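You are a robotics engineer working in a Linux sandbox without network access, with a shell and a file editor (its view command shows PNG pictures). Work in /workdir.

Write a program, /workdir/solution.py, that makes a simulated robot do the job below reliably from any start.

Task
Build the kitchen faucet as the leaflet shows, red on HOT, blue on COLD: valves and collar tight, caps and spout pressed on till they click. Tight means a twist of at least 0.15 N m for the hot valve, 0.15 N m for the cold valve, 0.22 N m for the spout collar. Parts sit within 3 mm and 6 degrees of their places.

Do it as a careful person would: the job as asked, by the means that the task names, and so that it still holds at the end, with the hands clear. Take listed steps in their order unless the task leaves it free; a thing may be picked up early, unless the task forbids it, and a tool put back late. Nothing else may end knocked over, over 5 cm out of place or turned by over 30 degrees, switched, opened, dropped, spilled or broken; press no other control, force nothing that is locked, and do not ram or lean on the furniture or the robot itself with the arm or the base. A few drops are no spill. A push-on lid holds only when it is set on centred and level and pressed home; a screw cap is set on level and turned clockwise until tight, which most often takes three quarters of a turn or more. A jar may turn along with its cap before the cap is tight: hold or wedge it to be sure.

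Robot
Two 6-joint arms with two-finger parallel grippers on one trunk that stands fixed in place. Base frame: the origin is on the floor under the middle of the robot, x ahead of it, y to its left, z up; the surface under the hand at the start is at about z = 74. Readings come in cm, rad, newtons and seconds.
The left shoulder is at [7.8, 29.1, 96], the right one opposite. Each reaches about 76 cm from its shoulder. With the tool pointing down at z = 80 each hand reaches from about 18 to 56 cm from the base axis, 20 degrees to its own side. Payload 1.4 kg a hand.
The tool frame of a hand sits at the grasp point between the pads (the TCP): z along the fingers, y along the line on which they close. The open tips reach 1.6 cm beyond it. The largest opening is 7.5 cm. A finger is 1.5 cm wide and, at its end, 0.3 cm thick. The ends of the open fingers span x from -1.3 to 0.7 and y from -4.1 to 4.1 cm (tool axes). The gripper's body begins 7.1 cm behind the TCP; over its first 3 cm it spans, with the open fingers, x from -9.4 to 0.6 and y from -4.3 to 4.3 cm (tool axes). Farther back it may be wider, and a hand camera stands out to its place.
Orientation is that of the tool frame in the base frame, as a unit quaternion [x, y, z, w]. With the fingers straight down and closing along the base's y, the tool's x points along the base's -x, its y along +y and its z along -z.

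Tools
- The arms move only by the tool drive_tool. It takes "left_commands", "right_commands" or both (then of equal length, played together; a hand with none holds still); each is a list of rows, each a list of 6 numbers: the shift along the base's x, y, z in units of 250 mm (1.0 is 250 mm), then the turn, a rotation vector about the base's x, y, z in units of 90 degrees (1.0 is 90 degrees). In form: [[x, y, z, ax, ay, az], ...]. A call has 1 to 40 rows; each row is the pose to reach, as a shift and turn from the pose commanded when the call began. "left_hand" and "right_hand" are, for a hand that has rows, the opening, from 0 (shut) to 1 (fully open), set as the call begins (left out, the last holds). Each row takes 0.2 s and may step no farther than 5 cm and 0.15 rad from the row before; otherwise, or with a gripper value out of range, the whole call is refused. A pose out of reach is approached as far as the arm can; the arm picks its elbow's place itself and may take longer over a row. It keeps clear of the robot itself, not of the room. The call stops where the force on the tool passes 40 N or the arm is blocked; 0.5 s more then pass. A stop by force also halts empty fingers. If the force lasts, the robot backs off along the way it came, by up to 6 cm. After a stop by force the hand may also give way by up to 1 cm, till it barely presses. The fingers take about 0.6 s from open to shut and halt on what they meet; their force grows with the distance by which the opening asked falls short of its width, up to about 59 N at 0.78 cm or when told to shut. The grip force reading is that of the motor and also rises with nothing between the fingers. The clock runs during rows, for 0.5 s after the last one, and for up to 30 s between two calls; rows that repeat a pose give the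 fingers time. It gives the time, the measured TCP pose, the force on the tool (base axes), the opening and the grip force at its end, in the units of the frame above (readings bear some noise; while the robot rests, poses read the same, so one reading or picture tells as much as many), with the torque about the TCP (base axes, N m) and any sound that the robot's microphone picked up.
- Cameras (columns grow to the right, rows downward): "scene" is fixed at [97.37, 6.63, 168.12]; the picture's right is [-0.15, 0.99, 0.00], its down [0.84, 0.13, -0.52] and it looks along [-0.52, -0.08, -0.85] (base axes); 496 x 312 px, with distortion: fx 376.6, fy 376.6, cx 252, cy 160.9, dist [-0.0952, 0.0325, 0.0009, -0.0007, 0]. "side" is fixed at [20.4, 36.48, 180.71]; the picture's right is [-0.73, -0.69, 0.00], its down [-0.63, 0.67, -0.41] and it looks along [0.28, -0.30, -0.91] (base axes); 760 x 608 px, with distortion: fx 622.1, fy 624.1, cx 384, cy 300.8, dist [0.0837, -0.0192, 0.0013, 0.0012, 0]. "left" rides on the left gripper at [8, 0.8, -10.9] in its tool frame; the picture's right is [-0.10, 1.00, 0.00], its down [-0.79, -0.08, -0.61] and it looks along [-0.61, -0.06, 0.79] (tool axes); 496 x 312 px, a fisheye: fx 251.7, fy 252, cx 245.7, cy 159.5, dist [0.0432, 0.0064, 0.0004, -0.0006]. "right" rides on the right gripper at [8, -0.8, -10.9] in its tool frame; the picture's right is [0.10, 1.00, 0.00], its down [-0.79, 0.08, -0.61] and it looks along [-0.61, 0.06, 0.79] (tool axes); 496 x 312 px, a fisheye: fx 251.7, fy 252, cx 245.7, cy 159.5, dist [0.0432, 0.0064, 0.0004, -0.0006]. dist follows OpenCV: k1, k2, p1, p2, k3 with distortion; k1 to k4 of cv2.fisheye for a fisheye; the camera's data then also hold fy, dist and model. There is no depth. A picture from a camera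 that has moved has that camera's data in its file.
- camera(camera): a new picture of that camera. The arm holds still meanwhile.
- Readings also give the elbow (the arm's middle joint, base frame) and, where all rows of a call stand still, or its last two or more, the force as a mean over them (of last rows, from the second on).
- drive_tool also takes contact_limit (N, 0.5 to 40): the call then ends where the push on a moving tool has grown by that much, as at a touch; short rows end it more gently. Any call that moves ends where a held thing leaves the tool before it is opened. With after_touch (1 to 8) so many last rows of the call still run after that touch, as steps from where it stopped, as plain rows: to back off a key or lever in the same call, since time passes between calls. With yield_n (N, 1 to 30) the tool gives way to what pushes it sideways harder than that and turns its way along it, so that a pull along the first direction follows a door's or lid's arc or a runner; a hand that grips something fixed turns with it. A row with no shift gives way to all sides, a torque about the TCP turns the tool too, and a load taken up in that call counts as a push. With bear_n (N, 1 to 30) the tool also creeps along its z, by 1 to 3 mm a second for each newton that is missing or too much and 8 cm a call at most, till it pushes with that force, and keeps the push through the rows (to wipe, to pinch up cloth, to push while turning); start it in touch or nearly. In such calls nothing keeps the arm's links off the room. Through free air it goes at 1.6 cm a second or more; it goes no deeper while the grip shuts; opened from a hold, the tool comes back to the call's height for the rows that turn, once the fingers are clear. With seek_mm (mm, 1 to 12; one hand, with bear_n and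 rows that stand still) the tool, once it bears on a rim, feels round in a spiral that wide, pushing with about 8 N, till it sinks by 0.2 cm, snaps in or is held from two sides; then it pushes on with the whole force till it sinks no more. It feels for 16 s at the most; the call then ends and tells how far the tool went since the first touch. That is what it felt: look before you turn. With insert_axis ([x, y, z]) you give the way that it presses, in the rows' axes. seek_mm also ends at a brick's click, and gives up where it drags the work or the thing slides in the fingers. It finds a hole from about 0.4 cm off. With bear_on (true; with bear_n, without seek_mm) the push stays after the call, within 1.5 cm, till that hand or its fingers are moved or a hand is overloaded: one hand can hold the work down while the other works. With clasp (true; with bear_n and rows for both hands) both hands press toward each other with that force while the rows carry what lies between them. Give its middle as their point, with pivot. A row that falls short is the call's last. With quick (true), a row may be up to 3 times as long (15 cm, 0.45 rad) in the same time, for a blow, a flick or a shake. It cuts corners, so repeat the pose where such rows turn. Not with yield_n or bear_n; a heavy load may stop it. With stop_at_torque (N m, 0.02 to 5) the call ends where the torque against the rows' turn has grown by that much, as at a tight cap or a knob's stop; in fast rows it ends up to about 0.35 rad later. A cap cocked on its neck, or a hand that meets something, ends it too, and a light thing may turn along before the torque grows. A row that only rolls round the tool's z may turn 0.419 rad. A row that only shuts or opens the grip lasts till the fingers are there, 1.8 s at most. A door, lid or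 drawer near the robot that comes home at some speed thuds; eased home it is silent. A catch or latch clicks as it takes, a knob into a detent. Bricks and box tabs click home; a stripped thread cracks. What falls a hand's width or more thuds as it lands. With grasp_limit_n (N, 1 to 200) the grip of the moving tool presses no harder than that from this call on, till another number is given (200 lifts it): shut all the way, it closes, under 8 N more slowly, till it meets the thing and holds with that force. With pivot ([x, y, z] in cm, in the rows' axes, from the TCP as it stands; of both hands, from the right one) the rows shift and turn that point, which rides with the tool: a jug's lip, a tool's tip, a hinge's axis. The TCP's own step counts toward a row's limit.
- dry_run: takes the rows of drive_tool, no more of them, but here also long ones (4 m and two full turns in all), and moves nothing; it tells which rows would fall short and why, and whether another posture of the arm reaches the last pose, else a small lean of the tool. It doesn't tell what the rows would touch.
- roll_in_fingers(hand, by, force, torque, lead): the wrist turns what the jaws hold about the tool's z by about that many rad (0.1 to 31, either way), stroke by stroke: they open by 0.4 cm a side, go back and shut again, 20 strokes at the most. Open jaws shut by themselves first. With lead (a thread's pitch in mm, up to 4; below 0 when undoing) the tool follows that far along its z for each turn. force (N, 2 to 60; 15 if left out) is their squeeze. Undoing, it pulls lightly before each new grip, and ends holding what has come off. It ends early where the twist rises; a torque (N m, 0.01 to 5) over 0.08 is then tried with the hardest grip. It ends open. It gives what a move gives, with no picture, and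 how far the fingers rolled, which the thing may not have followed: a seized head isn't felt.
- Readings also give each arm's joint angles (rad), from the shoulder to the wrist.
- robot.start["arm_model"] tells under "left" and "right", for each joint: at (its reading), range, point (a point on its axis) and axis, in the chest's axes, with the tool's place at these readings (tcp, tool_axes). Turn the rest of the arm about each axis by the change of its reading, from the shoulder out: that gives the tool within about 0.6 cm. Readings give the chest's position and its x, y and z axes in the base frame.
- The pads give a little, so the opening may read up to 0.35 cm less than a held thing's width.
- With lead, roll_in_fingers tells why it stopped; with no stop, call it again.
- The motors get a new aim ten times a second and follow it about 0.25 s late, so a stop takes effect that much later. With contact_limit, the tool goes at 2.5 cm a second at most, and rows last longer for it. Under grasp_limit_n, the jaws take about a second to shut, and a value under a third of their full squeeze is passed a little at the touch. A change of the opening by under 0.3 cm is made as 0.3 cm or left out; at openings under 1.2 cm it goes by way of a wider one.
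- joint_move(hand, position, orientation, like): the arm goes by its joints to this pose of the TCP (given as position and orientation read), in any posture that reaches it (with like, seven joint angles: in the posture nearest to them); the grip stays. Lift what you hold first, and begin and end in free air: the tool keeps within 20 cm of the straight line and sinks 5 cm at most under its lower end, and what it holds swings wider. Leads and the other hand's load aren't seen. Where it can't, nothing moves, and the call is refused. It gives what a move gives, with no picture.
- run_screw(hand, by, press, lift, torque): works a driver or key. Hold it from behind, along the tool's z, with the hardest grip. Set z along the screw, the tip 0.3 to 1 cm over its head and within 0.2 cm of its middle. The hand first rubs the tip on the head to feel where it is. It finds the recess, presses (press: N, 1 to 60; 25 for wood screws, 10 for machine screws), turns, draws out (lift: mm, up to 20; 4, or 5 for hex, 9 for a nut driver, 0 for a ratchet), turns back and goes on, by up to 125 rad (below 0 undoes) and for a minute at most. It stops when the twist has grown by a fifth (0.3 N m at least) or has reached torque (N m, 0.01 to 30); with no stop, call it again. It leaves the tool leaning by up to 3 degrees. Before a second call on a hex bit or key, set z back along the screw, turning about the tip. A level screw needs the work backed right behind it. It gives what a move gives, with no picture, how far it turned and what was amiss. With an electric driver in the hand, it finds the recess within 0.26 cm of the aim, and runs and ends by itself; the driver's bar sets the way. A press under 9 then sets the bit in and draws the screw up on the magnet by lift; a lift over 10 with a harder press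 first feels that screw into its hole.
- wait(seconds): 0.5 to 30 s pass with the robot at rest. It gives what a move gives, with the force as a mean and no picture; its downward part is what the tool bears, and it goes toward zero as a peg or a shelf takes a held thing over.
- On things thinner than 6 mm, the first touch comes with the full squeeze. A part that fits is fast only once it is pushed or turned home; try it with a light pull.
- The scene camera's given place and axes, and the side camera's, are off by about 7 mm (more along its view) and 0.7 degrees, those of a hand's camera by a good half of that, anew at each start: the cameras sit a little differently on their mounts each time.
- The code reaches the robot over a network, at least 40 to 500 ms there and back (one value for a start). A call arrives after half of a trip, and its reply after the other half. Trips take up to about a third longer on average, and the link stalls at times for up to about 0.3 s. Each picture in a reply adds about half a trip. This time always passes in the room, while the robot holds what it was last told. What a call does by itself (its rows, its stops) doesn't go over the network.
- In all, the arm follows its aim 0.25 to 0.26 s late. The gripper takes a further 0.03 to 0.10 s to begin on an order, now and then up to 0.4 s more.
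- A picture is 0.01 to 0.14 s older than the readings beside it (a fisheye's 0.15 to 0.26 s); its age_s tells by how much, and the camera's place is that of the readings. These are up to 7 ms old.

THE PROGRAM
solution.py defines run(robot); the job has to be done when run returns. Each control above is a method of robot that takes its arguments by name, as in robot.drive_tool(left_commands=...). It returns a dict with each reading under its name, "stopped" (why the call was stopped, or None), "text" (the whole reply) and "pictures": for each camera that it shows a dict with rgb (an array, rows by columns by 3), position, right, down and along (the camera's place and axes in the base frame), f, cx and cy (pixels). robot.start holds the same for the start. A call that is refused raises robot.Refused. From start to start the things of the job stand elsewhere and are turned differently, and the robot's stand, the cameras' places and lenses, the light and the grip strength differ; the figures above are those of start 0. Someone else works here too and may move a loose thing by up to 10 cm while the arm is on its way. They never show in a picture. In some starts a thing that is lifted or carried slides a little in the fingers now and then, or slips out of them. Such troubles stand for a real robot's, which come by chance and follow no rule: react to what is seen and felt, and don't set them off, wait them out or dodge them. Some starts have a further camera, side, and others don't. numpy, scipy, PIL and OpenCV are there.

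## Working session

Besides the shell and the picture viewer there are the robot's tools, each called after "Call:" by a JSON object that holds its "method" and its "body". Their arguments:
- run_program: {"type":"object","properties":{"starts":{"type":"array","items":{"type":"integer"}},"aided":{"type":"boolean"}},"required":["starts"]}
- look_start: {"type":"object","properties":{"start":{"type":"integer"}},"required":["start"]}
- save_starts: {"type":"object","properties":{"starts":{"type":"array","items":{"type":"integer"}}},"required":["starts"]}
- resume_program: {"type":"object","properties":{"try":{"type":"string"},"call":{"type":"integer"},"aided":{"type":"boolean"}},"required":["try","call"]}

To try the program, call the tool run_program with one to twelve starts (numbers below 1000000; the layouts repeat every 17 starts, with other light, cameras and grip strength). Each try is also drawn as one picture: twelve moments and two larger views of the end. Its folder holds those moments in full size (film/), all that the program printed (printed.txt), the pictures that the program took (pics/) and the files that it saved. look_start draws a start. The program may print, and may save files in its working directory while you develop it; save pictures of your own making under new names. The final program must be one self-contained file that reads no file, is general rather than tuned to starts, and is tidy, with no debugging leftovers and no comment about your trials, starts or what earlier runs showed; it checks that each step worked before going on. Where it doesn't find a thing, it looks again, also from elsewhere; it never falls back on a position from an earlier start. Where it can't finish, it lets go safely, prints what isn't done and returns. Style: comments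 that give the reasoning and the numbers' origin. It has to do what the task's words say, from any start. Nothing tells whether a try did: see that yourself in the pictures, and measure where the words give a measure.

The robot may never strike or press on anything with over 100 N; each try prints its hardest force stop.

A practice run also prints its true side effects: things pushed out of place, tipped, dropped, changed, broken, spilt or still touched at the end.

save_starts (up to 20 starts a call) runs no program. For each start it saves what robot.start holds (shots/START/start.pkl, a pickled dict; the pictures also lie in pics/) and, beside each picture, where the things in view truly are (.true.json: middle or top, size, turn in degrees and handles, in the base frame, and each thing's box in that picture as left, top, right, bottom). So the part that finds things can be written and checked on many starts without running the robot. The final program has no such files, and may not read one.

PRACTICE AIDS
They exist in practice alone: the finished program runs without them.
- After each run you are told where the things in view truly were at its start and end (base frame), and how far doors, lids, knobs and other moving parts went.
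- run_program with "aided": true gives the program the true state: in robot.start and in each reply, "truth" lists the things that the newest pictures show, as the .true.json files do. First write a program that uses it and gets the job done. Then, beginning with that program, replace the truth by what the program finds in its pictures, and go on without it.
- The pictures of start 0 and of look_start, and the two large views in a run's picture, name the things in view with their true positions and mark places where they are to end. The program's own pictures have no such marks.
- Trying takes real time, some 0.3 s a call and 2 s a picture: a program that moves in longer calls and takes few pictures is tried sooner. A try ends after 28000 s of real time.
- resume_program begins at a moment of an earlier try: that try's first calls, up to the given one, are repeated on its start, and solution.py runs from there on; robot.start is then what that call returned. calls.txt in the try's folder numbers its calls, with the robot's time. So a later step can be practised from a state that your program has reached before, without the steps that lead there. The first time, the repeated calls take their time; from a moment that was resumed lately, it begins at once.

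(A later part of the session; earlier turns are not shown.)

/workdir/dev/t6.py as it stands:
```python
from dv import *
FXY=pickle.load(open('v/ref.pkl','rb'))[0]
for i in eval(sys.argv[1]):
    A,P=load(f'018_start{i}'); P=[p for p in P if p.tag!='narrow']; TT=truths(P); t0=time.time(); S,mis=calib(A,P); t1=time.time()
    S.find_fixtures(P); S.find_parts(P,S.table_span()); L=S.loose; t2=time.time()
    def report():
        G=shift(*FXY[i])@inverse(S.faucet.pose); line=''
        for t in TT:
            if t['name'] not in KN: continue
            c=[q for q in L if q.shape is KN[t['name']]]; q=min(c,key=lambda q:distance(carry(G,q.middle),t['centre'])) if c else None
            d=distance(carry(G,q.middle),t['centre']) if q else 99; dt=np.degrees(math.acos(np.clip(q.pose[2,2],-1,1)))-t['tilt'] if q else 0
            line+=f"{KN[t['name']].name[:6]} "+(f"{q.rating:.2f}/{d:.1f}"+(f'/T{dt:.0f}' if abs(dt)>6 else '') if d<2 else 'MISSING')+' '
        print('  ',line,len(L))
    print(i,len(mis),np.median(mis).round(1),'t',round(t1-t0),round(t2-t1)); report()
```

```bash
cd /workdir && cat src/65_grips.py
```

```text
# ------------------------------------------------------------------ ways to hold the parts

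PAD = np.array([0.05, 0.0, 0.7])     # the point between the pads that is brought onto a part
TILT_STEP = math.radians(7.5)
TILTS = TILT_STEP * np.arange(-24, 24)


class Grip:
    """A place on a part for the pads, which close along its y on that width. Only a grip that
    builds is steady enough to put the part in; the others serve to move it on the table.
    tilts (rad) is the range in which the tool may lean, if the part's shape doesn't tell that,
    and offer is how the part is held off line as it goes in."""

    def __init__(self, place, width, cost=0.0, builds=True, tilts=None, offer=np.eye(4)):
        self.place, self.width, self.cost, self.builds, self.tilts, self.offer = place, width, cost, builds, tilts, offer
        self.opening = min(width + 2.0, FULL_OPENING)
        self.tools = place @ pointing(0, TILTS) @ shift(*-PAD)

    def holds(self, opening):
        """Whether shut fingers with this opening have the part as meant; the pads give a little."""
        return max(self.width - 0.75, EMPTY) < opening < self.width + 0.5


class Handling:
    """A kind's outline as an obstacle, its grips, and how many turns of it are alike to the hand."""

    def __init__(self, kind, grips, alike=24, solids=None):
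        radii, heights = np.hypot(*kind.body[:, :2].T), kind.body[:, 2]
        self.kind, self.grips = kind, grips
        self.solids = solids or [drum(np.eye(4), radii.max() + 0.1, 0, heights.max() + 0.1)]
        self.spins = spin(Z, np.arange(alike) * 2 * math.pi / alike)
        # Let go at under half the lean at which it would topple, a standing part rocks back.
        self.lean = min(0.45 * math.atan2(radii[heights < 0.2].max(), heights.mean()), 3 * TILT_STEP)
        self.barred = {grip: self.barred_tilts(grip) for grip in grips}

    def barred_tilts(self, grip):
        """The tilts at which the shutting hand would meet a thicker piece of the part first."""
        if grip.tilts is not None:
            return (TILTS < grip.tilts[0]) | (TILTS > grip.tilts[1])
        return np.array([Fingers(grip.width + 0.3, tool).contains(self.kind.points).any() for tool in grip.tools])

    def clear_way(self, tool):
        """How far a hand at this pose, in the part's frame, has to draw back to be clear of the part."""
        x, y, z = carry(inverse(tool), self.kind.points).T
        return np.clip(TIP + 2.0 - z[(np.abs(y) < 4.5) & (x > -6) & (x < 2)].min(), 4.0, 9.0)


def end_to_end(length, cost):
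    return Grip(shift(z=length / 2) @ spin(X, math.pi / 2), length, cost, builds=False)


def on_arc(angle, turn):
    """A grip on the spout's arc, angle from its top toward the outlet. The farther it is from
    the foot, the more the push that seats the spout twists it in the fingers."""
    lever = ARC_RADIUS * (1 + math.sin(angle))
    return Grip(shift(-lever, 0, ARC_HEIGHT + ARC_RADIUS * math.cos(angle)) @ spin(Z, turn), 1.8, (lever / 9) ** 2)


def by_wall(side, builds):
    """The soft seal only stays round if it is pinched by its wall, with one fingertip in its hole.
    It is offered to its post with its free side low and a little beyond, to hook in behind that.
    A hand that leans far reaches farther, but can't do this."""
    return Grip(shift(0, 1.385 * side, 1.1), 0.63, builds=builds, tilts=(-0.01, 0.55) if builds else (0.55, 0.95),
                offer=shift(y=-0.25 * side) @ spin(X, 0.18 * side))


def valve_handling(kind):
    return Handling(kind, [Grip(shift(z=5.1), 0.7), Grip(shift(z=1.55), 2.9, 0.7, builds=False), end_to_end(6.7, 2.5)],
                    solids=[drum(np.eye(4), 1.5, 0, 3.7), drum(np.eye(4), 0.7, 3.7, 6.7)])


def cap_handling(kind):
    """A cap is put on held high, or the fingertips would land on the handle before it clicks."""
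    return Handling(kind, [Grip(shift(z=1.35), 1.94), Grip(shift(z=0.5), 1.94, 0.5, builds=False)])


HANDLING = {each.kind: each for each in [
    Handling(WASHER, [Grip(shift(z=2.25), 0.54), Grip(shift(z=0.5), 1.84, 1.0, builds=False)]),
    valve_handling(HOT_VALVE), valve_handling(COLD_VALVE),
    Handling(SHROUD, [Grip(shift(z=2.3), 4.2)]),
    # A handle is held by two opposite balls; in a tight place, by the nearest one alone.
    Handling(HANDLE, [Grip(shift(z=0.8), 6.0)] + [Grip(shift(-2.58, 0, 0.8) @ spin(Z, turn), 1.24, 1.5, builds=False, tilts=(0.0, 1.1))
                                                  for turn in (-0.35, 0.0, 0.35)], alike=4),
    cap_handling(HOT_CAP), cap_handling(COLD_CAP),
    Handling(SEAL, [by_wall(side, builds) for builds in (True, False) for side in (-1, 1)]),
    Handling(COLLAR, [Grip(shift(z=3.3), 3.3), end_to_end(4.8, 1.5)]),
    Handling(SPOUT, [on_arc(angle, 0) for angle in (-0.6, -0.15, 0.35, 0.8)] + [on_arc(-0.6, math.pi)]
             + [Grip(shift(z=6.5) @ spin(Z, turn), 1.8, 1.5) for turn in (-math.pi / 2, math.pi / 2)], alike=1,
             solids=[drum(np.eye(4), 1.1, 0, 13), block(shift(-ARC_RADIUS), 6.4, 0.9, 13, 17.1),
                     drum(shift(-2 * ARC_RADIUS), 1.1, 8.7, 13)])]}


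def solids_of(things):
    return [solid for thing in things for solid in placed(thing.pose, HANDLING[thing.shape].solids)]


def upright(pose):
    return abs(pose[2, 2]) > 0.8


# ------------------------------------------------------------------ choosing a way

class Move:
    """A part's way from one place to the next: the tool's poses where it takes it and lets go,
    and the pose in which it then rests, which is None if that is its place in the faucet.
    risk is the share of the cost that lies in taking it."""

    def __init__(self, cost=np.inf, arm=None, grip=None, pick=None, put=None, rest=None, risk=np.inf):
        self.cost, self.arm, self.grip, self.pick, self.put, self.rest, self.risk = cost, arm, grip, pick, put, rest, risk


def likeness(tools, others):
    """For each tool pose, about how many of the others are much the same."""
    return sum(np.exp(-(angle_between(other, tools) / 0.4) ** 2 - ((place_of(tools) - place_of(other)) ** 2).sum(-1) / 9)
               for other in others)


class Planner:
    """Finds the next move that brings a part nearer to its goal.

    Where no grip suits both its place and the goal, the part is set down on the way: standing
    if that can be done, else lying but better turned. The part must keep clear of things, and an
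    arm of solids[arm]; shunned are tool poses at which something went wrong before."""

    RESTAGING = 1.5      # the cost of setting a part down and taking it anew

    def __init__(self, kind, scene, things, solids, shunned):
        self.kind, self.scene, self.things, self.solids, self.shunned = kind, scene, things, solids, shunned
        self.handling = HANDLING[kind]
        self.ways = [(arm, grip) for arm in solids for grip in self.handling.grips]

    def reaches(self, arm, grip, pose, wanted, askews=(0.0,), lift=3.0, on_ground=True):
        """For each wanted tilt of the grip: the least cost of having the hand on a part at this
        pose, and the tool's pose for it. A lying part may be taken askew; it swivels as the fingers shut."""
        tools = pose @ self.handling.spins[:, None] @ (grip.tools if on_ground else grip.offer @ grip.tools)
        pads = carry(tools, [PAD])[..., 0, :]
        askew = np.reshape(askews, (-1, 1, 1))
        tools = shift(*np.moveaxis(pads, -1, 0)) @ spin(Z, askew) @ shift(*np.moveaxis(-pads, -1, 0)) @ tools
        costs = 3 * askew ** 2 + 4 * tools[..., 2, 1] ** 2
        able = wanted & (tools[..., 2, 2] < -0.35) & (np.abs(tools[..., 2, 1]) < 0.6)
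        able[able] = arm.room(tools[able]) > 0.04
        some = tools[able]
        if on_ground:       # the fingertips stay 2 mm over it, so the pads may have to go higher on the part
            tips = carry(some, hand_shape(arm.side, grip.opening)[0][:, :3])
            rise = np.maximum((self.scene.ground(tips) + 0.2 - tips[..., 2]).max(-1, initial=0), 0)
            tools[able] = some = raised(some, rise)
            costs[able] += np.where(rise < 1.0, 3 * rise ** 2, np.inf)
        way = np.array([some, backed(some, 2.5), backed(some, 5.0), raised(some, lift)])
        costs[able] += np.array([1, 0.5, 0.3, 0.3]) @ strain(arm, way, grip.opening, self.solids[arm])
        costs[able] += 0.15 * solve_joints(arm.side, some)[0][:, 5] ** 2      # other things alike, the wrist stays straight
        costs[able] += 3 * likeness(some, self.shunned)
        if len(askews) > 1:
            able &= costs < 12
            local = inverse(tools[able]) @ pose
            able[able] = ~np.any([Fingers(grip.opening - 0.4, shift(z=-back)).contains(carry(local, self.kind.points)).any(-1)
                                  for back in (0, 1.5, 3)], axis=0)
        costs = np.where(able, costs, np.inf).reshape(-1, len(TILTS))
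        best = costs.argmin(0), np.arange(len(TILTS))
        return costs[best], tools.reshape(-1, len(TILTS), 4, 4)[best]

    def builds(self, goal, lift):
        """For each arm, grip and tilt, the move's end that puts the part in at the goal."""
        ends = {}
        for arm, grip in self.ways:
            costs, tools = self.reaches(arm, grip, goal, ~self.handling.barred[grip] & grip.builds, lift=lift, on_ground=False)
            # With the fingers nearly upright the push goes straight through the grip. Leaning
            # backward, the hand sees the part end-on and stands in the other one's view.
            costs = costs + 2 * (TILTS - 0.15) ** 2 + 8 * np.minimum(TILTS, 0) ** 2
            ends[arm, grip] = [Move(cost, put=tool) for cost, tool in zip(costs, tools)]
        return ends

    def best(self, pose, ends, askews=(0.0,)):
        """The cheapest move that begins with the part at this pose and has one of these ends."""
        moves = [Move()]
        for arm, grip in self.ways:
            onward = np.array([end.cost for end in ends[arm, grip]])
            costs, tools = self.reaches(arm, grip, pose, np.isfinite(onward), askews)
            k = np.argmin(costs + onward)
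            end = ends[arm, grip][k]
            moves.append(Move(costs[k] + onward[k] + grip.cost, arm, grip, tools[k], end.put, end.rest, costs[k]))
        return min(moves, key=lambda move: move.cost)

    def widened(self, ends, rests, keep=True):
        """The ends that leave the part at one of the rests for a further move, and the given ones if kept."""
        wider = {way: [move if keep else Move() for move in moves] for way, moves in ends.items()}
        for rest in rests:
            onward = self.best(rest, ends).cost + self.RESTAGING
            most = int((self.handling.lean if upright(rest) else 3 * TILT_STEP) / TILT_STEP + 0.1)
            for arm, grip in self.ways if onward < 20 else []:
                free = ~self.handling.barred[grip]
                costs, tools = self.reaches(arm, grip, rest, free)
                # Held at a neighbouring tilt, the part is let go leaning and drops into its rest.
                for k, lean in itertools.product(np.flatnonzero(costs < 20), range(-most, most + 1)):
                    held, cost = (k + lean) % len(TILTS), onward + costs[k] + 0.4 * lean ** 2
                    if free[held] and cost < wider[arm, grip][held].cost:
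                        wider[arm, grip][held] = Move(cost, put=tools[k], rest=rest)
        return wider

    def plan(self, pose, goal, lift, for_later=False):
        """The first move of the best way to the goal; for later, that one has to end on the table."""
        askews = (0.0,) if upright(pose) else np.radians([0, 15, -15, 30, -30])
        spots = free_spots(self.scene, self.things)
        standing = [shift(*spot) for spot in spots if self.kind is not SPOUT]
        lying = [shift(*spot) @ spin(Z, yaw) @ rest for spot in spots[:4] for yaw in np.arange(8) * math.pi / 4
                 for rest in self.kind.rests if not upright(rest)]
        ends = self.builds(goal, lift)
        if for_later:
            return self.best(pose, self.widened(ends, standing, keep=False), askews)
        for rests, good_enough in (([], 2.5), (standing, 7.0), (lying, np.inf)):
            ends = self.widened(ends, rests)
            move = self.best(pose, ends, askews)
            if move.cost < good_enough:
                break
        return move

    def shove(self, part):
        """The way to push a part to a handier place with the shut fingertips: what speaks against
        it, the arm, the tool's pose behind the part, and the shift."""
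        body, angles = carry(part.pose, self.kind.points), np.radians(np.arange(0, 360, 15))
        ways = np.c_[np.cos(angles), np.sin(angles), 0 * angles]
        lengths = np.arange(11.0)
        shifts = ways[:, None] * lengths[:, None]
        room = np.min([solid.gap(body + shifts[..., None, :]).min(-1) for solid in self.things], axis=0)
        clear = np.minimum.accumulate(room, 1) > min(room[0, 0], 0.3) - 0.15
        worth = handiness(self.scene, self.things, (part.middle + shifts) * [1, 1, 0] + TABLE * UP)[0] + 0.1 * np.minimum(lengths, 7)
        worth[~clear | (lengths < 3)] = -np.inf
        shifts = shifts[np.arange(len(ways)), worth.argmax(1)]
        # The fingertips go down behind what lies in their path, to the height of the part's underside.
        along, across = (body - part.middle) @ ways.T, (body - part.middle) @ np.cross(UP, ways).T
        starts = part.middle + ways * (np.where(np.abs(across) < 1.2, along, 0).min(0) - 1.2)[:, None]
        starts[:, 2] = body[:, 2].min() + 0.3
        turns = (pointing(*np.meshgrid(np.radians(np.arange(-180, 180, 20)), np.arange(0, 1.1, 0.2)))[..., None, :, :]
                 @ spin(X, [0.0, -0.35, 0.35]) @ shift(z=-TIP)).reshape(-1, 4, 4)
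        tools, best = frame(starts)[:, None] @ turns, (np.inf, np.inf, None, None, None)
        for arm, k in itertools.product(self.solids, np.flatnonzero(np.isfinite(worth.max(1)))):
            solids, start = self.solids[arm], tools[k]
            risks = (strain(arm, np.array([start, backed(start, 2.5), backed(start, 5.0)]), 0.0, solids + solids_of([part])).sum(0)
                     + strain(arm, frame(shifts[k] * [[0.5], [1.0]])[:, None] @ start, 0.0, solids).sum(0)) / 2
            costs = risks + 3 * likeness(start, self.shunned) + 1 + start[:, 2, 2] - worth[k].max()
            best = min(best, (costs.min(), risks[costs.argmin()], arm, start[costs.argmin()], shifts[k]), key=lambda way: way[0])
        return best[1:]


def handiness(scene, solids, places):
    """How good places on the table are for a part: with room round them, handy for an arm or both, and off the edge."""
    room = np.min([solid.gap(places + 1.0 * UP) for solid in solids], axis=0)
    spans = np.linalg.norm(places[..., None, :2] - [arm_base(side)[:2] for side in SIDES.values()], axis=-1)
    worth = np.minimum(room, 8) - 0.15 * np.abs(spans.min(-1) - 34) - 0.1 * (spans.max(-1) - 45).clip(0, 15)
    return worth - 0.25 * np.maximum(14 - scene.to_edge(places), 0), room


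def free_spots(scene, solids, count=9):
    """The handiest places on the table, well apart."""
    places = carry(scene.faucet.pose, [(x, y, TABLE) for x in np.arange(-22, 20, 1.5) for y in np.arange(-42, 43, 1.5)])
    worth, room = handiness(scene, solids, places)
    worth[(room < 4) | (places[:, 0] < 22)] = -np.inf
    spots = []
    while len(spots) < count and worth.max() > -np.inf:
        spots.append(places[worth.argmax()])
        worth[np.linalg.norm(places - spots[-1], axis=1) < 7] = -np.inf
    return spots
```

```bash
cd /workdir && sed -e 's/^FXY=/import solution as SS\nimport dv\nprint([m for m in sys.modules if "sol" in m])\nFXY=/' dev/t6.py | head -5; head -20 dv.py
```

```text
from dv import *
import solution as SS
import dv
print([m for m in sys.modules if "sol" in m])
FXY=pickle.load(open('v/ref.pkl','rb'))[0]
# dev helpers on top of the src modules
import glob,pickle,json,types,time,sys
from tl import st,tr,save,grid,lab,big
for _f in sorted(glob.glob('/workdir/src/*.py')): exec(compile(open(_f).read(),_f,'exec'))
np.set_printoptions(precision=2,suppress=True,linewidth=170)
class FakeRobot:
    def __init__(s,start): s.start=start
def arms_of(start):
    rig=Rig(FakeRobot(start)); return rig,{n:Arm(rig,n) for n in SIDES}
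def pic_of(arms,rec):
    a=arms[rec['cam']]; a.rig.readings=rec['r']; p=Picture(a,rec['pic']); p.truth=rec.get('truth'); p.tag=rec.get('tag'); p.n=rec.get('n'); return p
def dots(im,uv,s,col=(255,0,255),r=1.0):
    for u in ((np.asarray(uv).reshape(-1,2)+.5)*s-.5):
        if abs(u).max()<5000: cv2.circle(im,tuple(np.round(u*16).astype(int).tolist()),int(16*r),col,-1,cv2.LINE_AA,4)
def recs(d): return [pickle.load(open(f,'rb')) for f in sorted(glob.glob(glob.glob(f'/workdir/runs/{d}')[0]+'/snap*.pkl'))]
def load(d):
    R=recs(d); rig,A=arms_of(st(int(d.split('start')[1])%17)); return A,[pic_of(A,r) for r in R]
def overlay(p,pieces,pose,s=2,others=(),im=None,col=(255,0,255)):
    if im is None: im=big(p.rgb,s)
    eye=carry(inverse(pose),place_of(p.pose)); sp=3*min(25,distance(place_of(p.pose),place_of(pose)))/252
```

```bash
cd /workdir && sed -e 's/^FXY=/import dv; _t=dv.true_to_colour; dv.true_to_colour=lambda p: _t(p) if p.shape in COLOURS else 1.0\nFXY=/' dev/t6.py > dev/t6b.py && python3 - "[8,9]" < dev/t6b.py; rm dev/t6b.py
```

```text
8 24 0.6 t 5 21
   washer 0.91/0.2 shroud 0.84/0.5 handle 0.65/0.2 washer 0.83/0.3 shroud 1.11/0.2 handle 1.10/0.1 seal 1.19/0.1 hot va 0.91/0.2 hot ca 1.06/0.1 cold v 0.91/0.3 cold c 0.68/0.5 collar MISSING spout 0.98/0.2  13
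9 16 0.7 t 5 21
   washer 1.14/0.1 shroud 1.25/0.2 handle 1.35/0.2 washer 0.73/0.4 shroud 1.02/0.1 handle MISSING seal 1.27/0.3 hot va 1.13/0.2 hot ca 0.99/0.1 cold v 0.78/0.3 cold c 1.08/0.2 collar 0.76/0.0 spout 0.92/0.2  12
```

Call:
{"method": "run_program", "body": {"starts": [87,88,89,90,91,92,93,94,95,96,97,98], "aided": true}}

```text
start 87: the program ran to its end; ended at 2044 s after 1171 calls; force stops 0; side effects: none; picture: runs/035_start87/film.png
truly, at the start (base frame, cm): jumper washer middle [32.2, 22.0, 75.4], turned -146.0 degrees; valve shroud middle [26.3, 26.6, 76.6], turned -107.0 degrees; cross handle middle [28.0, -5.8, 74.8], turned -90.0 degrees; jumper washer middle [50.6, 3.6, 75.4], turned -127.0 degrees; valve shroud middle [20.5, -4.6, 76.6], turned -111.0 degrees; cross handle middle [26.3, -17.6, 74.8], turned 41.0 degrees; spout seal middle [48.7, -22.4, 74.2], turned 147.0 degrees; hot valve middle [18.4, 14.5, 75.3], turned -132.0 degrees; hot index cap middle [28.4, 2.9, 74.8], turned -91.0 degrees; cold valve middle [47.8, 12.0, 75.3], turned -61.0 degrees; cold index cap middle [21.4, 2.5, 74.8], turned 34.0 degrees; spout collar middle [24.7, -28.2, 75.7], turned -165.0 degrees; swan neck spout middle [41.6, -39.0, 83.5], turned -95.0 degrees; valve board middle [41.5, 24.0, 75.2], turned -90.0 degrees; spout board middle [41.0, -36.0, 75.6], turned -95.0 degrees; faucet leaflet middle [65.6, 2.7, 87.3], turned -88.0 degrees
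truly, at the end (base frame, cm): jumper washer middle [38.5, 5.1, 80.2], turned -159.0 degrees; valve shroud middle [38.5, 5.1, 81.0], turned -78.0 degrees; cross handle middle [38.5, 5.2, 84.4], turned -1.0 degrees; jumper washer middle [38.5, -15.2, 80.2], turned -122.0 degrees; valve shroud middle [38.5, -15.2, 81.0], turned -50.0 degrees; cross handle middle [38.5, -15.2, 84.4], turned 87.0 degrees; spout seal middle [38.5, -5.0, 78.6], turned 166.0 degrees; hot index cap middle [38.5, 5.2, 86.0], turned -75.0 degrees; cold valve middle [38.5, -15.2, 82.8], turned 104.0 degrees; cold index cap middle [38.5, -15.2, 86.0], turned -71.0 degrees; spout collar middle [38.5, -5.0, 81.3], turned 59.0 degrees; swan neck spout middle [33.0, -5.0, 90.1], turned -90.0 degrees; spout board middle [41.0, -35.9, 75.6], turned -95.0 degrees; valve board middle [41.5, 24.0, 75.2], turned -90.0 degrees
The faucet is built.

start 88: the program ran to its end; ended at 1854 s after 1243 calls; force stops 0; side effects: none; picture: runs/035_start88/film.png
truly, at the start (base frame, cm): jumper washer middle [31.3, 25.9, 75.4], turned 54.0 degrees; valve shroud middle [55.0, 32.6, 76.6], turned 117.0 degrees; cross handle middle [24.3, -9.7, 74.8], turned -111.0 degrees; jumper washer middle [30.1, 1.4, 75.4], turned 74.0 degrees; valve shroud middle [34.6, 12.1, 76.6], turned 67.0 degrees; cross handle middle [21.6, 1.7, 74.8], turned 96.0 degrees; spout seal middle [38.1, -37.6, 74.2], turned 96.0 degrees; hot valve middle [23.2, 32.3, 75.3], turned -88.0 degrees; hot index cap middle [52.9, 2.0, 74.8], turned -111.0 degrees; cold valve middle [18.9, 23.2, 75.3], turned -172.0 degrees; cold index cap middle [55.4, -3.6, 74.8], turned 75.0 degrees; spout collar middle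 [24.8, 11.1, 75.7], turned -111.0 degrees; swan neck spout middle [50.4, -33.5, 83.5], turned -69.0 degrees; valve board middle [46.5, 24.0, 75.2], turned -90.0 degrees; spout board middle [48.5, -31.0, 75.6], turned -69.0 degrees; faucet leaflet middle [70.6, 2.7, 87.3], turned -93.0 degrees
truly, at the end (base frame, cm): jumper washer middle [43.5, 5.2, 80.2], turned 39.0 degrees; valve shroud middle [43.5, 5.1, 81.0], turned 86.0 degrees; cross handle middle [43.5, -15.2, 84.4], turned -91.0 degrees; jumper washer middle [43.5, -15.2, 80.2], turned 29.0 degrees; valve shroud middle [43.4, -15.2, 81.0], turned 51.0 degrees; cross handle middle [43.5, 5.2, 84.4], turned 2.0 degrees; spout seal middle [43.5, -5.1, 78.6], turned -176.0 degrees; hot valve middle [43.5, 5.2, 82.8], turned 155.0 degrees; hot index cap middle [43.5, 5.2, 86.0], turned -95.0 degrees; cold valve middle [43.5, -15.2, 82.8], turned -107.0 degrees; cold index cap middle [43.5, -15.2, 86.0], turned 75.0 degrees; spout collar middle [43.5, -5.0, 81.3], turned 150.0 degrees; swan neck spout middle [38.0, -5.1, 90.1], turned -89.0 degrees; valve board middle [46.5, 24.0, 75.2], turned -90.0 degrees; spout board middle [48.4, -31.0, 75.6], turned -69.0 degrees
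Setback: stopped in row 18 (left hand): the held thing left the tool; the commanded pose i
The faucet is built.

start 89: the program ran to its end; ended at 1848 s after 1271 calls; force stops 0; side effects: none; picture: runs/035_start89/film.png
truly, at the start (base frame, cm): jumper washer middle [42.2, 32.3, 75.4], turned -42.0 degrees; valve shroud middle [20.2, 29.6, 76.6], turned -154.0 degrees; cross handle middle [30.8, -10.5, 74.8], turned 91.0 degrees; jumper washer middle [29.0, 23.8, 75.4], turned 175.0 degrees; valve shroud middle [33.4, 0.0, 76.6], turned -96.0 degrees; cross handle middle [28.7, 13.7, 74.8], turned 176.0 degrees; spout seal middle [25.0, -2.7, 74.2], turned -153.0 degrees; hot valve middle [61.9, 40.0, 75.3], turned 169.0 degrees; hot index cap middle [56.9, 5.2, 74.8], turned -58.0 degrees; cold valve middle [58.5, 11.2, 75.3], turned -167.0 degrees; cold index cap middle [20.2, 7.6, 74.8], turned -137.0 degrees; spout collar middle [55.1, 20.5, 75.7], turned -83.0 degrees; swan neck spout middle [39.9, -31.2, 83.5], turned -75.0 degrees; spout board middle [38.3, -28.5, 75.6], turned -75.0 degrees; valve board middle [53.6, 34.4, 75.2], turned -105.0 degrees
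truly, at the end (base frame, cm): jumper washer middle [43.5, 15.2, 80.2], turned -54.0 degrees; valve shroud middle [43.5, 15.1, 81.0], turned -168.0 degrees; cross handle middle [43.5, -5.1, 84.4], turned 0.0 degrees; jumper washer middle [43.6, -5.1, 80.2], turned 12.0 degrees; valve shroud middle [43.5, -5.1, 81.0], turned -109.0 degrees; cross handle middle [43.5, 15.2, 84.4], turned -88.0 degrees; spout seal middle [43.5, 5.0, 78.6], turned -143.0 degrees; hot index cap middle [43.5, 15.2, 86.0], turned -74.0 degrees; cold valve middle [43.5, -5.2, 82.8], turned 60.0 degrees; cold index cap middle [43.5, -5.2, 86.0], turned 134.0 degrees; spout collar middle [43.5, 5.0, 81.3], turned 132.0 degrees; swan neck spout middle [38.0, 4.9, 90.1], turned -89.0 degrees; spout board middle [38.0, -28.5, 75.6], turned -75.0 degrees; valve board middle [53.6, 34.4, 75.2], turned -105.0 degrees
The faucet is built.

start 90: the program ran to its end; ended at 2110 s after 1299 calls; force stops 0; side effects: none; picture: runs/035_start90/film.png
truly, at the start (base frame, cm): jumper washer middle [44.8, 12.0, 75.4], turned 30.0 degrees; valve shroud middle [34.8, 10.9, 76.6], turned -51.0 degrees; cross handle middle [40.2, -16.6, 74.8], turned -163.0 degrees; jumper washer middle [47.6, 30.0, 75.4], turned -95.0 degrees; valve shroud middle [40.3, 24.1, 76.6], turned 156.0 degrees; cross handle middle [44.6, -27.6, 74.8], turned 50.0 degrees; spout seal middle [63.6, -29.9, 75.2], turned -98.0 degrees; hot valve middle [61.5, 32.2, 75.3], turned 141.0 degrees; hot index cap middle [37.0, -34.8, 74.8], turned 173.0 degrees; cold valve middle [29.5, 29.7, 75.3], turned -44.0 degrees; cold index cap middle [61.3, -17.9, 74.8], turned -141.0 degrees; spout collar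 middle [39.6, -4.1, 75.7], turned -118.0 degrees; swan neck spout middle [67.7, -36.5, 83.5], turned -54.0 degrees; valve board middle [56.5, 24.2, 75.2], turned -83.0 degrees
truly, at the end (base frame, cm): jumper washer middle [53.5, -15.1, 80.2], turned 0.0 degrees; valve shroud middle [53.5, -15.1, 81.0], turned -96.0 degrees; cross handle middle [53.5, 5.2, 84.4], turned -88.0 degrees; jumper washer middle [53.4, 5.2, 80.2], turned -126.0 degrees; valve shroud middle [53.5, 5.1, 81.0], turned 138.0 degrees; cross handle middle [53.5, -15.2, 84.4], turned 88.0 degrees; spout seal middle [53.5, -5.0, 78.6], turned -112.0 degrees; hot valve middle [53.5, 5.2, 82.8], turned -119.0 degrees; hot index cap middle [53.5, 5.2, 86.0], turned -126.0 degrees; cold valve middle [53.5, -15.2, 82.8], turned 105.0 degrees; cold index cap middle [53.5, -15.2, 86.0], turned -128.0 degrees; spout collar middle [53.5, -5.0, 81.3], turned 90.0 degrees; swan neck spout middle [48.0, -5.0, 90.1], turned -90.0 degrees; valve board middle [56.5, 24.2, 75.2], turned -83.0 degrees
truly, parts that move: tea box lid turns from 0 (shut) to 150 (open) degrees: -0 at the start, -0 to -0 on the way, -0 at the end
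The faucet is built.

start 91: the program ran to its end; ended at 3580 s after 2040 calls; force stops 0; side effects: none; picture: runs/035_start91/film.png
truly, at the start (base frame, cm): jumper washer middle [57.0, 44.5, 75.4], turned 66.0 degrees; valve shroud middle [35.1, 39.2, 76.6], turned 4.0 degrees; cross handle middle [36.5, 7.5, 74.8], turned -141.0 degrees; jumper washer middle [42.5, 17.6, 75.4], turned 160.0 degrees; valve shroud middle [46.4, -4.2, 76.6], turned -47.0 degrees; cross handle middle [33.3, -5.7, 74.8], turned 163.0 degrees; spout seal middle [28.7, -19.2, 74.8], turned 45.0 degrees; hot valve middle [64.9, 36.6, 75.3], turned -123.0 degrees; hot index cap middle [43.1, 44.1, 74.8], turned 73.0 degrees; cold valve middle [51.7, 25.9, 75.4], turned -115.0 degrees; cold index cap middle [41.4, 32.8, 74.8], turned 35.0 degrees; spout collar middle [34.5, 27.1, 75.7], turned -7.0 degrees; swan neck spout middle [40.9, -26.7, 83.5], turned -89.0 degrees; spout board middle [40.0, -23.7, 75.6], turned -89.0 degrees; valve board middle [54.8, 33.2, 75.2], turned -96.0 degrees
truly, at the end (base frame, cm): jumper washer middle [53.4, 15.1, 80.2], turned 37.0 degrees; valve shroud middle [53.5, 15.2, 81.0], turned -28.0 degrees; cross handle middle [53.5, 15.2, 84.4], turned -88.0 degrees; valve shroud middle [53.5, -5.2, 81.0], turned -19.0 degrees; cross handle middle [53.5, -5.2, 84.4], turned 92.0 degrees; spout seal middle [53.5, 5.0, 78.6], turned 84.0 degrees; hot valve middle [53.5, 15.1, 82.8], turned -91.0 degrees; hot index cap middle [53.5, 15.1, 86.0], turned 47.0 degrees; cold valve middle [53.5, -5.2, 82.8], turned 163.0 degrees; cold index cap middle [53.5, -5.2, 86.0], turned 3.0 degrees; spout collar middle [53.5,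 5.0, 81.3], turned 141.0 degrees; swan neck spout middle [48.0, 5.0, 90.1], turned -90.0 degrees; spout board middle [39.4, -24.6, 75.6], turned -90.0 degrees; valve board middle [54.6, 33.2, 75.2], turned -97.0 degrees
Setback: stopped in row 1 (right hand): the held thing left the tool; the commanded pose i
Setback: the cold shroud doesn't go in
Setback: stopped in row 4 (right hand): the held thing left the tool; the commanded pose i
The faucet is built.

start 92: the program ran to its end; ended at 1941 s after 1177 calls; force stops 0; side effects: none; picture: runs/035_start92/film.png
truly, at the start (base frame, cm): jumper washer middle [33.4, 24.8, 75.4], turned 8.0 degrees; valve shroud middle [22.2, 10.2, 76.6], turned 2.0 degrees; cross handle middle [51.5, -15.0, 74.8], turned -171.0 degrees; jumper washer middle [31.8, 14.6, 75.4], turned -60.0 degrees; valve shroud middle [32.8, 36.4, 76.6], turned 98.0 degrees; cross handle middle [31.6, -36.7, 74.8], turned 120.0 degrees; spout seal middle [25.3, -23.2, 74.2], turned 2.0 degrees; hot valve middle [39.6, 13.6, 75.3], turned -172.0 degrees; hot index cap middle [19.8, -29.2, 74.8], turned -9.0 degrees; cold valve middle [24.5, 33.4, 75.3], turned 115.0 degrees; cold index cap middle [33.6, 7.2, 74.8], turned -135.0 degrees; spout collar middle [33.0, -2.5, 75.7], turned 41.0 degrees; swan neck spout middle [51.5, -39.1, 83.5], turned -90.0 degrees; valve board middle [46.5, 24.0, 75.2], turned -90.0 degrees; faucet leaflet middle [70.2, 10.1, 87.3], turned -101.0 degrees
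truly, at the end (base frame, cm): jumper washer middle [43.5, 5.2, 80.2], turned -10.0 degrees; valve shroud middle [43.5, -15.2, 81.0], turned 15.0 degrees; cross handle middle [43.5, 5.2, 84.4], turned 178.0 degrees; jumper washer middle [43.5, -15.2, 80.2], turned -106.0 degrees; valve shroud middle [43.5, 5.1, 81.0], turned 71.0 degrees; cross handle middle [43.5, -15.2, 84.4], turned 90.0 degrees; spout seal middle [43.5, -5.1, 78.6], turned -32.0 degrees; hot valve middle [43.5, 5.2, 82.8], turned 76.0 degrees; hot index cap middle [43.5, 5.2, 86.0], turned 76.0 degrees; cold valve middle [43.5, -15.2, 82.8], turned 134.0 degrees; cold index cap middle [43.5, -15.2, 86.0], turned -167.0 degrees; spout collar middle [43.5, -5.0, 81.3], turned -149.0 degrees; swan neck spout middle [38.0, -5.1, 90.1], turned -89.0 degrees; valve board middle [46.5, 24.0, 75.2], turned -90.0 degrees; spout board middle [50.7, -36.0, 75.6], turned -90.0 degrees
The faucet is built.

start 93: the program ran to its end; ended at 2353 s after 1483 calls; force stops 0; side effects: none; picture: runs/035_start93/film.png
truly, at the start (base frame, cm): jumper washer middle [18.7, 13.6, 75.4], turned -109.0 degrees; valve shroud middle [24.8, 47.0, 76.6], turned 26.0 degrees; cross handle middle [25.3, -31.0, 74.8], turned -173.0 degrees; jumper washer middle [23.4, 30.3, 75.4], turned -149.0 degrees; valve shroud middle [25.1, 18.7, 76.6], turned 65.0 degrees; cross handle middle [21.3, -9.8, 74.8], turned -75.0 degrees; spout seal middle [25.7, -7.0, 74.2], turned -61.0 degrees; hot valve middle [49.5, 36.1, 75.3], turned -97.0 degrees; hot index cap middle [24.4, 1.5, 74.8], turned 110.0 degrees; cold valve middle [42.0, 44.6, 75.3], turned 12.0 degrees; cold index cap middle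 [21.1, 39.2, 74.8], turned -131.0 degrees; spout collar middle [30.3, 8.2, 75.7], turned -168.0 degrees; swan neck spout middle [47.4, -27.2, 83.5], turned -91.0 degrees; valve board middle [41.5, 34.0, 75.2], turned -90.0 degrees; spout board middle [46.6, -24.2, 75.6], turned -91.0 degrees; faucet leaflet middle [65.2, 18.0, 87.3], turned -93.0 degrees
truly, at the end (base frame, cm): jumper washer middle [38.5, -5.2, 80.2], turned -137.0 degrees; valve shroud middle [38.5, 15.1, 81.0], turned 11.0 degrees; cross handle middle [38.5, -5.2, 84.4], turned -91.0 degrees; jumper washer middle [38.5, 15.1, 80.2], turned -102.0 degrees; valve shroud middle [38.5, -5.2, 81.0], turned 110.0 degrees; cross handle middle [38.5, 15.1, 84.4], turned 2.0 degrees; spout seal middle [38.5, 5.0, 78.6], turned -49.0 degrees; hot index cap middle [38.5, 15.2, 86.0], turned 158.0 degrees; cold index cap middle [38.5, -5.2, 86.0], turned 137.0 degrees; spout collar middle [38.5, 5.0, 81.3], turned 91.0 degrees; swan neck spout middle [33.0, 4.9, 90.1], turned -89.0 degrees; valve board middle [41.5, 34.0, 75.2], turned -90.0 degrees; spout board middle [46.4, -24.1, 75.6], turned -92.0 degrees
truly, parts that move: tea box lid turns from 0 (shut) to 150 (open) degrees: -0 at the start, -0 to -0 on the way, -0 at the end
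Setback: the fingers met something on their way to the handle
Setback: the fingers met something on their way to the handle
Setback: the collar isn't where it was
The faucet is built.

start 94: the program ran to its end; ended at 1838 s after 1253 calls; force stops 0; side effects: none; picture: runs/035_start94/film.png
truly, at the start (base frame, cm): jumper washer middle [50.8, 26.3, 75.4], turned 63.0 degrees; valve shroud middle [65.6, 29.7, 76.6], turned 126.0 degrees; cross handle middle [45.7, 4.2, 74.8], turned -41.0 degrees; jumper washer middle [35.9, 44.5, 75.4], turned -3.0 degrees; valve shroud middle [36.1, 0.7, 76.6], turned -171.0 degrees; cross handle middle [40.1, -9.1, 74.8], turned 46.0 degrees; spout seal middle [64.6, 0.2, 74.2], turned 58.0 degrees; hot valve middle [51.8, 44.4, 76.3], turned 130.0 degrees; hot index cap middle [30.7, 10.0, 74.8], turned 178.0 degrees; cold valve middle [28.9, 32.4, 75.3], turned 156.0 degrees; cold index cap middle [67.1, 15.8, 74.8], turned 175.0 degrees; spout collar middle [37.1, 9.8, 75.7], turned -113.0 degrees; swan neck spout middle [52.7, -29.6, 83.5], turned -105.0 degrees; valve board middle [53.9, 38.6, 75.2], turned -110.0 degrees; spout board middle [52.7, -26.5, 75.6], turned -105.0 degrees
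truly, at the end (base frame, cm): jumper washer middle [53.6, -5.1, 80.2], turned 31.0 degrees; valve shroud middle [53.5, 15.2, 81.0], turned 111.0 degrees; cross handle middle [53.5, 15.1, 84.4], turned 1.0 degrees; valve shroud middle [53.5, -5.2, 81.0], turned 174.0 degrees; cross handle middle [53.5, -5.2, 84.4], turned 88.0 degrees; spout seal middle [53.5, 5.0, 78.6], turned 50.0 degrees; hot valve middle [53.5, 15.1, 82.8], turned 165.0 degrees; hot index cap middle [53.5, 15.1, 86.0], turned -151.0 degrees; cold index cap middle [53.5, -5.2, 86.0], turned 176.0 degrees; spout collar middle [53.5, 5.0, 81.3], turned 153.0 degrees; swan neck spout middle [48.0, 5.1, 90.1], turned -91.0 degrees; valve board middle [53.9, 38.5, 75.2], turned -110.0 degrees; spout board middle [52.3, -26.5, 75.6], turned -106.0 degrees
Setback: the fingers met something on their way to the handle
The faucet is built.

start 95: the program ran to its end; ended at 1876 s after 1237 calls; force stops 0; side effects: none; picture: runs/035_start95/film.png
truly, at the start (base frame, cm): jumper washer middle [32.0, 41.0, 75.4], turned -57.0 degrees; valve shroud middle [31.6, 26.7, 76.6], turned 129.0 degrees; cross handle middle [25.6, -4.5, 74.8], turned 21.0 degrees; jumper washer middle [39.6, 43.2, 75.4], turned 109.0 degrees; valve shroud middle [38.7, -2.0, 76.6], turned 15.0 degrees; cross handle middle [28.7, -22.4, 74.8], turned -145.0 degrees; spout seal middle [59.3, -13.6, 75.0], turned -171.0 degrees; hot valve middle [46.2, 29.7, 76.3], turned -145.0 degrees; hot index cap middle [59.4, 1.2, 74.8], turned -168.0 degrees; cold valve middle [52.7, 24.6, 75.4], turned -101.0 degrees; cold index cap middle [32.5, 18.1, 74.8], turned -171.0 degrees; spout collar middle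 [35.2, 9.2, 75.7], turned -156.0 degrees; swan neck spout middle [57.6, -24.9, 83.5], turned -86.0 degrees; valve board middle [50.7, 32.5, 75.2], turned -101.0 degrees; spout board middle [56.6, -22.0, 75.6], turned -86.0 degrees
truly, at the end (base frame, cm): jumper washer middle [48.5, -5.2, 80.2], turned -147.0 degrees; valve shroud middle [48.5, 15.2, 81.0], turned 145.0 degrees; cross handle middle [48.5, 15.2, 84.4], turned 92.0 degrees; valve shroud middle [48.5, -5.2, 81.0], turned 6.0 degrees; cross handle middle [48.5, -5.2, 84.4], turned -92.0 degrees; spout seal middle [48.5, 5.0, 78.6], turned 168.0 degrees; hot index cap middle [48.5, 15.2, 86.0], turned -154.0 degrees; cold valve middle [48.5, -5.2, 82.8], turned -15.0 degrees; cold index cap middle [48.5, -5.2, 86.0], turned 156.0 degrees; spout collar middle [48.5, 5.0, 81.3], turned 151.0 degrees; swan neck spout middle [43.0, 5.1, 90.1], turned -91.0 degrees; valve board middle [50.7, 32.5, 75.2], turned -100.0 degrees; spout board middle [56.4, -22.2, 75.6], turned -87.0 degrees
Setback: stopped in row 7 (right hand): the held thing left the tool; the commanded pose i
Setback: stopped in row 1 (left hand): the held thing left the tool; the commanded pose is
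The faucet is built.

start 96: the program ran to its end; ended at 1838 s after 1261 calls; force stops 0; side effects: none; picture: runs/035_start96/film.png
truly, at the start (base frame, cm): jumper washer middle [44.9, 21.3, 75.4], turned -151.0 degrees; valve shroud middle [33.2, 27.0, 76.6], turned -96.0 degrees; cross handle middle [40.1, -14.9, 74.8], turned 51.0 degrees; jumper washer middle [38.8, 24.4, 75.4], turned -149.0 degrees; valve shroud middle [39.2, 4.6, 76.6], turned -147.0 degrees; cross handle middle [36.1, -28.9, 74.8], turned 1.0 degrees; spout seal middle [70.9, -34.3, 74.9], turned 156.0 degrees; hot valve middle [39.8, 32.0, 75.3], turned -80.0 degrees; hot index cap middle [57.6, 20.1, 74.8], turned -42.0 degrees; cold valve middle [65.6, 39.5, 75.4], turned 83.0 degrees; cold index cap middle [32.6, -10.9, 74.8], turned -58.0 degrees; spout collar middle [35.6, -3.0, 75.7], turned 130.0 degrees; swan neck spout middle [63.1, -30.1, 83.5], turned -80.0 degrees; valve board middle [61.9, 31.3, 75.2], turned -97.0 degrees
truly, at the end (base frame, cm): jumper washer middle [53.5, -10.2, 80.2], turned 167.0 degrees; valve shroud middle [53.5, 10.1, 81.0], turned -98.0 degrees; cross handle middle [53.5, 10.1, 84.4], turned 90.0 degrees; jumper washer middle [53.5, 10.1, 80.2], turned -157.0 degrees; valve shroud middle [53.5, -10.1, 81.0], turned -161.0 degrees; cross handle middle [53.5, -10.1, 84.4], turned 0.0 degrees; spout seal middle [53.5, 0.0, 78.6], turned -92.0 degrees; hot valve middle [53.5, 10.1, 82.8], turned 149.0 degrees; hot index cap middle [53.5, 10.1, 86.0], turned -54.0 degrees; cold valve middle [53.5, -10.2, 82.8], turned -45.0 degrees; cold index cap middle [53.5, -10.2, 86.0], turned -76.0 degrees; spout collar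 middle [53.5, 0.0, 81.3], turned -180.0 degrees; swan neck spout middle [48.0, -0.1, 90.1], turned -89.0 degrees; valve board middle [61.3, 30.8, 75.2], turned -93.0 degrees
truly, parts that move: tea box lid turns from 0 (shut) to 150 (open) degrees: -0 at the start, -0 to -0 on the way, -0 at the end
Setback: stopped in row 5 (left hand): the held thing left the tool; the commanded pose is
Setback: stopped in row 4 (right hand): the held thing left the tool; the commanded pose i
Setback: the fingers didn't catch the seal
Setback: the fingers didn't catch the seal
Setback: stopped in row 9 (left hand): the held thing left the tool; the commanded pose is
The faucet is built.

start 97: the program ran to its end; ended at 2729 s after 1625 calls; force stops 0; side effects: none; picture: runs/035_start97/film.png
truly, at the start (base frame, cm): jumper washer middle [37.3, 24.4, 75.4], turned 73.0 degrees; valve shroud middle [39.2, 15.4, 76.6], turned 154.0 degrees; cross handle middle [33.7, -3.9, 74.8], turned -87.0 degrees; jumper washer middle [40.1, 41.8, 75.4], turned 43.0 degrees; valve shroud middle [44.4, 2.9, 76.6], turned 134.0 degrees; cross handle middle [42.5, -9.3, 74.8], turned 22.0 degrees; spout seal middle [48.1, -24.4, 75.2], turned 166.0 degrees; hot valve middle [42.8, 25.8, 75.3], turned 89.0 degrees; hot index cap middle [38.4, 4.3, 74.8], turned 133.0 degrees; cold valve middle [31.1, 16.5, 75.3], turned 171.0 degrees; cold index cap middle [60.7, 22.4, 74.8], turned -74.0 degrees; spout collar middle [65.0, -13.9, 75.7], turned -117.0 degrees; swan neck spout middle [49.3, -31.5, 83.5], turned -86.0 degrees; spout board middle [48.2, -28.6, 75.6], turned -86.0 degrees; valve board middle [56.5, 34.0, 75.2], turned -90.0 degrees
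truly, at the end (base frame, cm): jumper washer middle [53.5, -5.2, 80.2], turned 53.0 degrees; valve shroud middle [53.5, 15.2, 81.0], turned 168.0 degrees; cross handle middle [53.5, 15.2, 84.4], turned 2.0 degrees; jumper washer middle [53.5, 15.2, 80.2], turned 12.0 degrees; valve shroud middle [53.5, -5.2, 81.0], turned 117.0 degrees; cross handle middle [53.5, -5.2, 84.4], turned 2.0 degrees; spout seal middle [53.5, 5.0, 78.6], turned -140.0 degrees; hot valve middle [53.5, 15.1, 82.8], turned 164.0 degrees; hot index cap middle [53.5, 15.1, 86.0], turned 162.0 degrees; cold valve middle [53.5, -5.2, 82.8], turned 45.0 degrees; cold index cap middle [53.5, -5.2, 86.0], turned -76.0 degrees; spout collar middle [53.5, 5.0, 81.3], turned 134.0 degrees; swan neck spout middle [48.0, 5.0, 90.1], turned -90.0 degrees; spout board middle [48.4, -28.3, 75.6], turned -86.0 degrees; valve board middle [56.5, 34.0, 75.2], turned -90.0 degrees
truly, parts that move: tea box lid turns from 0 (shut) to 150 (open) degrees: -0 at the start, -0 to -0 on the way, -0 at the end
Setback: the cold handle doesn't sit well
Setback: the collar is out of reach
Setback: the collar is out of reach
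Setback: the collar is out of reach
The faucet is built.

start 98: the program ran to its end; ended at 1685 s after 1140 calls; force stops 0; side effects: none; picture: runs/035_start98/film.png
truly, at the start (base frame, cm): jumper washer middle [59.0, 13.8, 75.4], turned -20.0 degrees; valve shroud middle [35.8, 22.9, 76.6], turned -103.0 degrees; cross handle middle [45.0, 6.2, 74.8], turned -171.0 degrees; jumper washer middle [42.1, 25.9, 75.4], turned 132.0 degrees; valve shroud middle [37.9, 36.8, 76.6], turned -150.0 degrees; cross handle middle [41.6, -16.5, 74.8], turned 32.0 degrees; spout seal middle [42.4, 0.5, 74.2], turned -100.0 degrees; hot valve middle [63.4, -7.5, 75.3], turned -25.0 degrees; hot index cap middle [38.6, -28.0, 74.8], turned -129.0 degrees; cold valve middle [28.1, 21.9, 75.3], turned -171.0 degrees; cold index cap middle [37.2, 10.1, 74.8], turned 95.0 degrees; spout collar middle [44.0, 14.1, 75.7], turned 41.0 degrees; swan neck spout middle [58.5, -41.1, 83.5], turned -105.0 degrees; valve board middle [56.5, 24.0, 75.2], turned -90.0 degrees
truly, at the end (base frame, cm): jumper washer middle [53.5, -15.1, 80.2], turned -35.0 degrees; valve shroud middle [53.5, -15.2, 81.0], turned -148.0 degrees; cross handle middle [53.5, 5.2, 84.4], turned -179.0 degrees; jumper washer middle [53.5, 5.2, 80.2], turned 101.0 degrees; valve shroud middle [53.5, 5.1, 81.0], turned 180.0 degrees; cross handle middle [53.5, -15.2, 84.4], turned 0.0 degrees; spout seal middle [53.5, -5.0, 78.6], turned -168.0 degrees; hot valve middle [53.5, 5.1, 82.8], turned 136.0 degrees; hot index cap middle [53.5, 5.1, 86.0], turned -98.0 degrees; cold index cap middle [53.5, -15.2, 86.0], turned 67.0 degrees; spout collar middle [53.5, -5.0, 81.3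], turned 149.0 degrees; swan neck spout middle [48.0, -5.2, 90.1], turned -88.0 degrees; valve board middle [56.5, 24.0, 75.2], turned -90.0 degrees; spout board middle [58.3, -37.9, 75.6], turned -105.0 degrees
Setback: the hot valve doesn't get tight
Setback: the hot valve doesn't get tight
The faucet is built.
```

```bash
cd /workdir; grep -n "" runs/035_start98/log.txt | sed -n '/STEP hot valve/,/STEP cold valve/p' | cut -c1-330
```

```text
29:[186 263s] STEP hot valve
30:[186 263s]    next_move hot valve right grip 1 cost 5.2 risk 0.9 tilt 38>37 from [63.52 -6.94 75.3 ] rest (array([ 32.13, -10.1 ,  75.3 ]), np.False_)
31:[193 283s]    inspect pic 50 0.88 0.43/138 0.49/107 moved [ 0.07  0.04 -0.01] err [ 0.23  0.18 -0.  ] tilt 90/90 true [63.4, -7.5, 75.3] yaw -25.0
32:[193 283s]    next_move hot valve right grip 1 cost 5.2 risk 0.9 tilt 38>37 from [63.59 -6.91 75.3 ] rest (array([ 32.13, -10.1 ,  75.3 ]), np.False_)
33:[206 304s]    take pic 51 0.43/138 0.48/107 0.28/38 width 2.94 force 57.7 hold [ 1.23  0.   -0.2 ]
34:[216 318s]    sink 2.00 3.0 76.06/-1 75.91/-0 75.65/-0 75.48/-1 75.28/-0 75.15/1 75.09/9 foot [-21.09  -5.09]
35:[220 322s]    set_down ok
36:[220 322s]    next_move hot valve left grip 0 cost 2.1 risk 0.5 tilt 30>60 from [34.73 -7.54 75.3 ] rest None
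37:[228 339s]    inspect pic 53 1.08 0.53/145 0.57/128 moved [-0.2  -0.5   0.09] err [ 0.05 -0.17  0.09] tilt 90/90 true [34.5, -8.1, 75.3] yaw 43.0
38:[228 339s]    next_move hot valve left grip 0 cost 2.0 risk 0.3 tilt 30>60 from [34.52 -8.04 75.39] rest None
39:[236 351s]    take pic 54 0.51/147 0.58/130 0.52/176 width 0.71 force 58.2 hold [ 4.55 -0.    3.18]
40:[244 365s]    measure pic 56 d 0.59 off [-0.53  0.17] z 83.76 hold [ 4.86 -0.1   2.87] ['0.37/176 0.29/96', '0.39/170 0.29/96'] err [0.15 0.06 0.15] tilt 3/1 true [53.0, 5.2, 86.9] yaw 150.0
41:[249 368s]    measure pic 58 d 0.09 off [-0.02 -0.01] z 82.19 hold [ 4.86 -0.1   2.81] ['0.35/167 0.33/95'] err [ 0.1  -0.09  0.09] tilt 1/2 true [53.4, 5.2, 85.4] yaw 150.0
42:[264 383s]    sink 2.84 4.0 82.14/-1 82.06/-0 81.84/-1 .. 81.56/-1 81.21/-1 81.05/-0 80.81/-1 80.69/0 80.47/0 80.33/-0 80.14/-2 80.10/3 80.03/5 foot [ 0.18 10.01]
43:[271 389s]    check pic 60 True rating 0.72 0.36/173 0.38/104 off [-0.02  0.01  0.08] err [0.04 0.03 0.08] tilt 1/0 true [53.5, 5.1, 83.3] yaw 152.0
44:[271 389s]    strokes left [0.66 0.52 2.09]
45:[276 402s]    approach FAILED [ 0.81 -0.3   1.26]
46:[277 403s]    screw SETBACK the hot valve doesn't get tight
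47:[277 403s]      strokes
48:[277 403s] >> Setback: the hot valve doesn't get tight
49:[277 403s] STEP hot valve
50:[277 403s]    strokes left [0.66 0.52 2.09]
51:[280 408s]    approach FAILED [ 0.68 -0.15  1.31]
52:[281 410s]    screw SETBACK the hot valve doesn't get tight
53:[281 410s]      strokes
54:[281 410s] >> Setback: the hot valve doesn't get tight
55:[281 410s] STEP hot valve
56:[281 410s]    strokes left [0.66 0.52 2.09]
57:[355 550s]    holds_twist True need 0.39 [0.02, 0.0, -0.01, -0.08, 0.61, 0.99]
58:[358 553s]    screw tight
59:[358 553s]      strokes 0.00/2/82.21/2.92 0.00/0/82.15/2.92 0.04/-0/82.24/2.9 0.04/0/82.32/2.9 0.05/0/82.30/2.9 0.02/-1/82.20/2.88 0.08/-0/82.16/2.86 -0.03/-2/82.26/2.79 0.10/0/82.04/2.56 !-0.08/1/82.34/2.56
60:[358 553s] STEP cold valve
```

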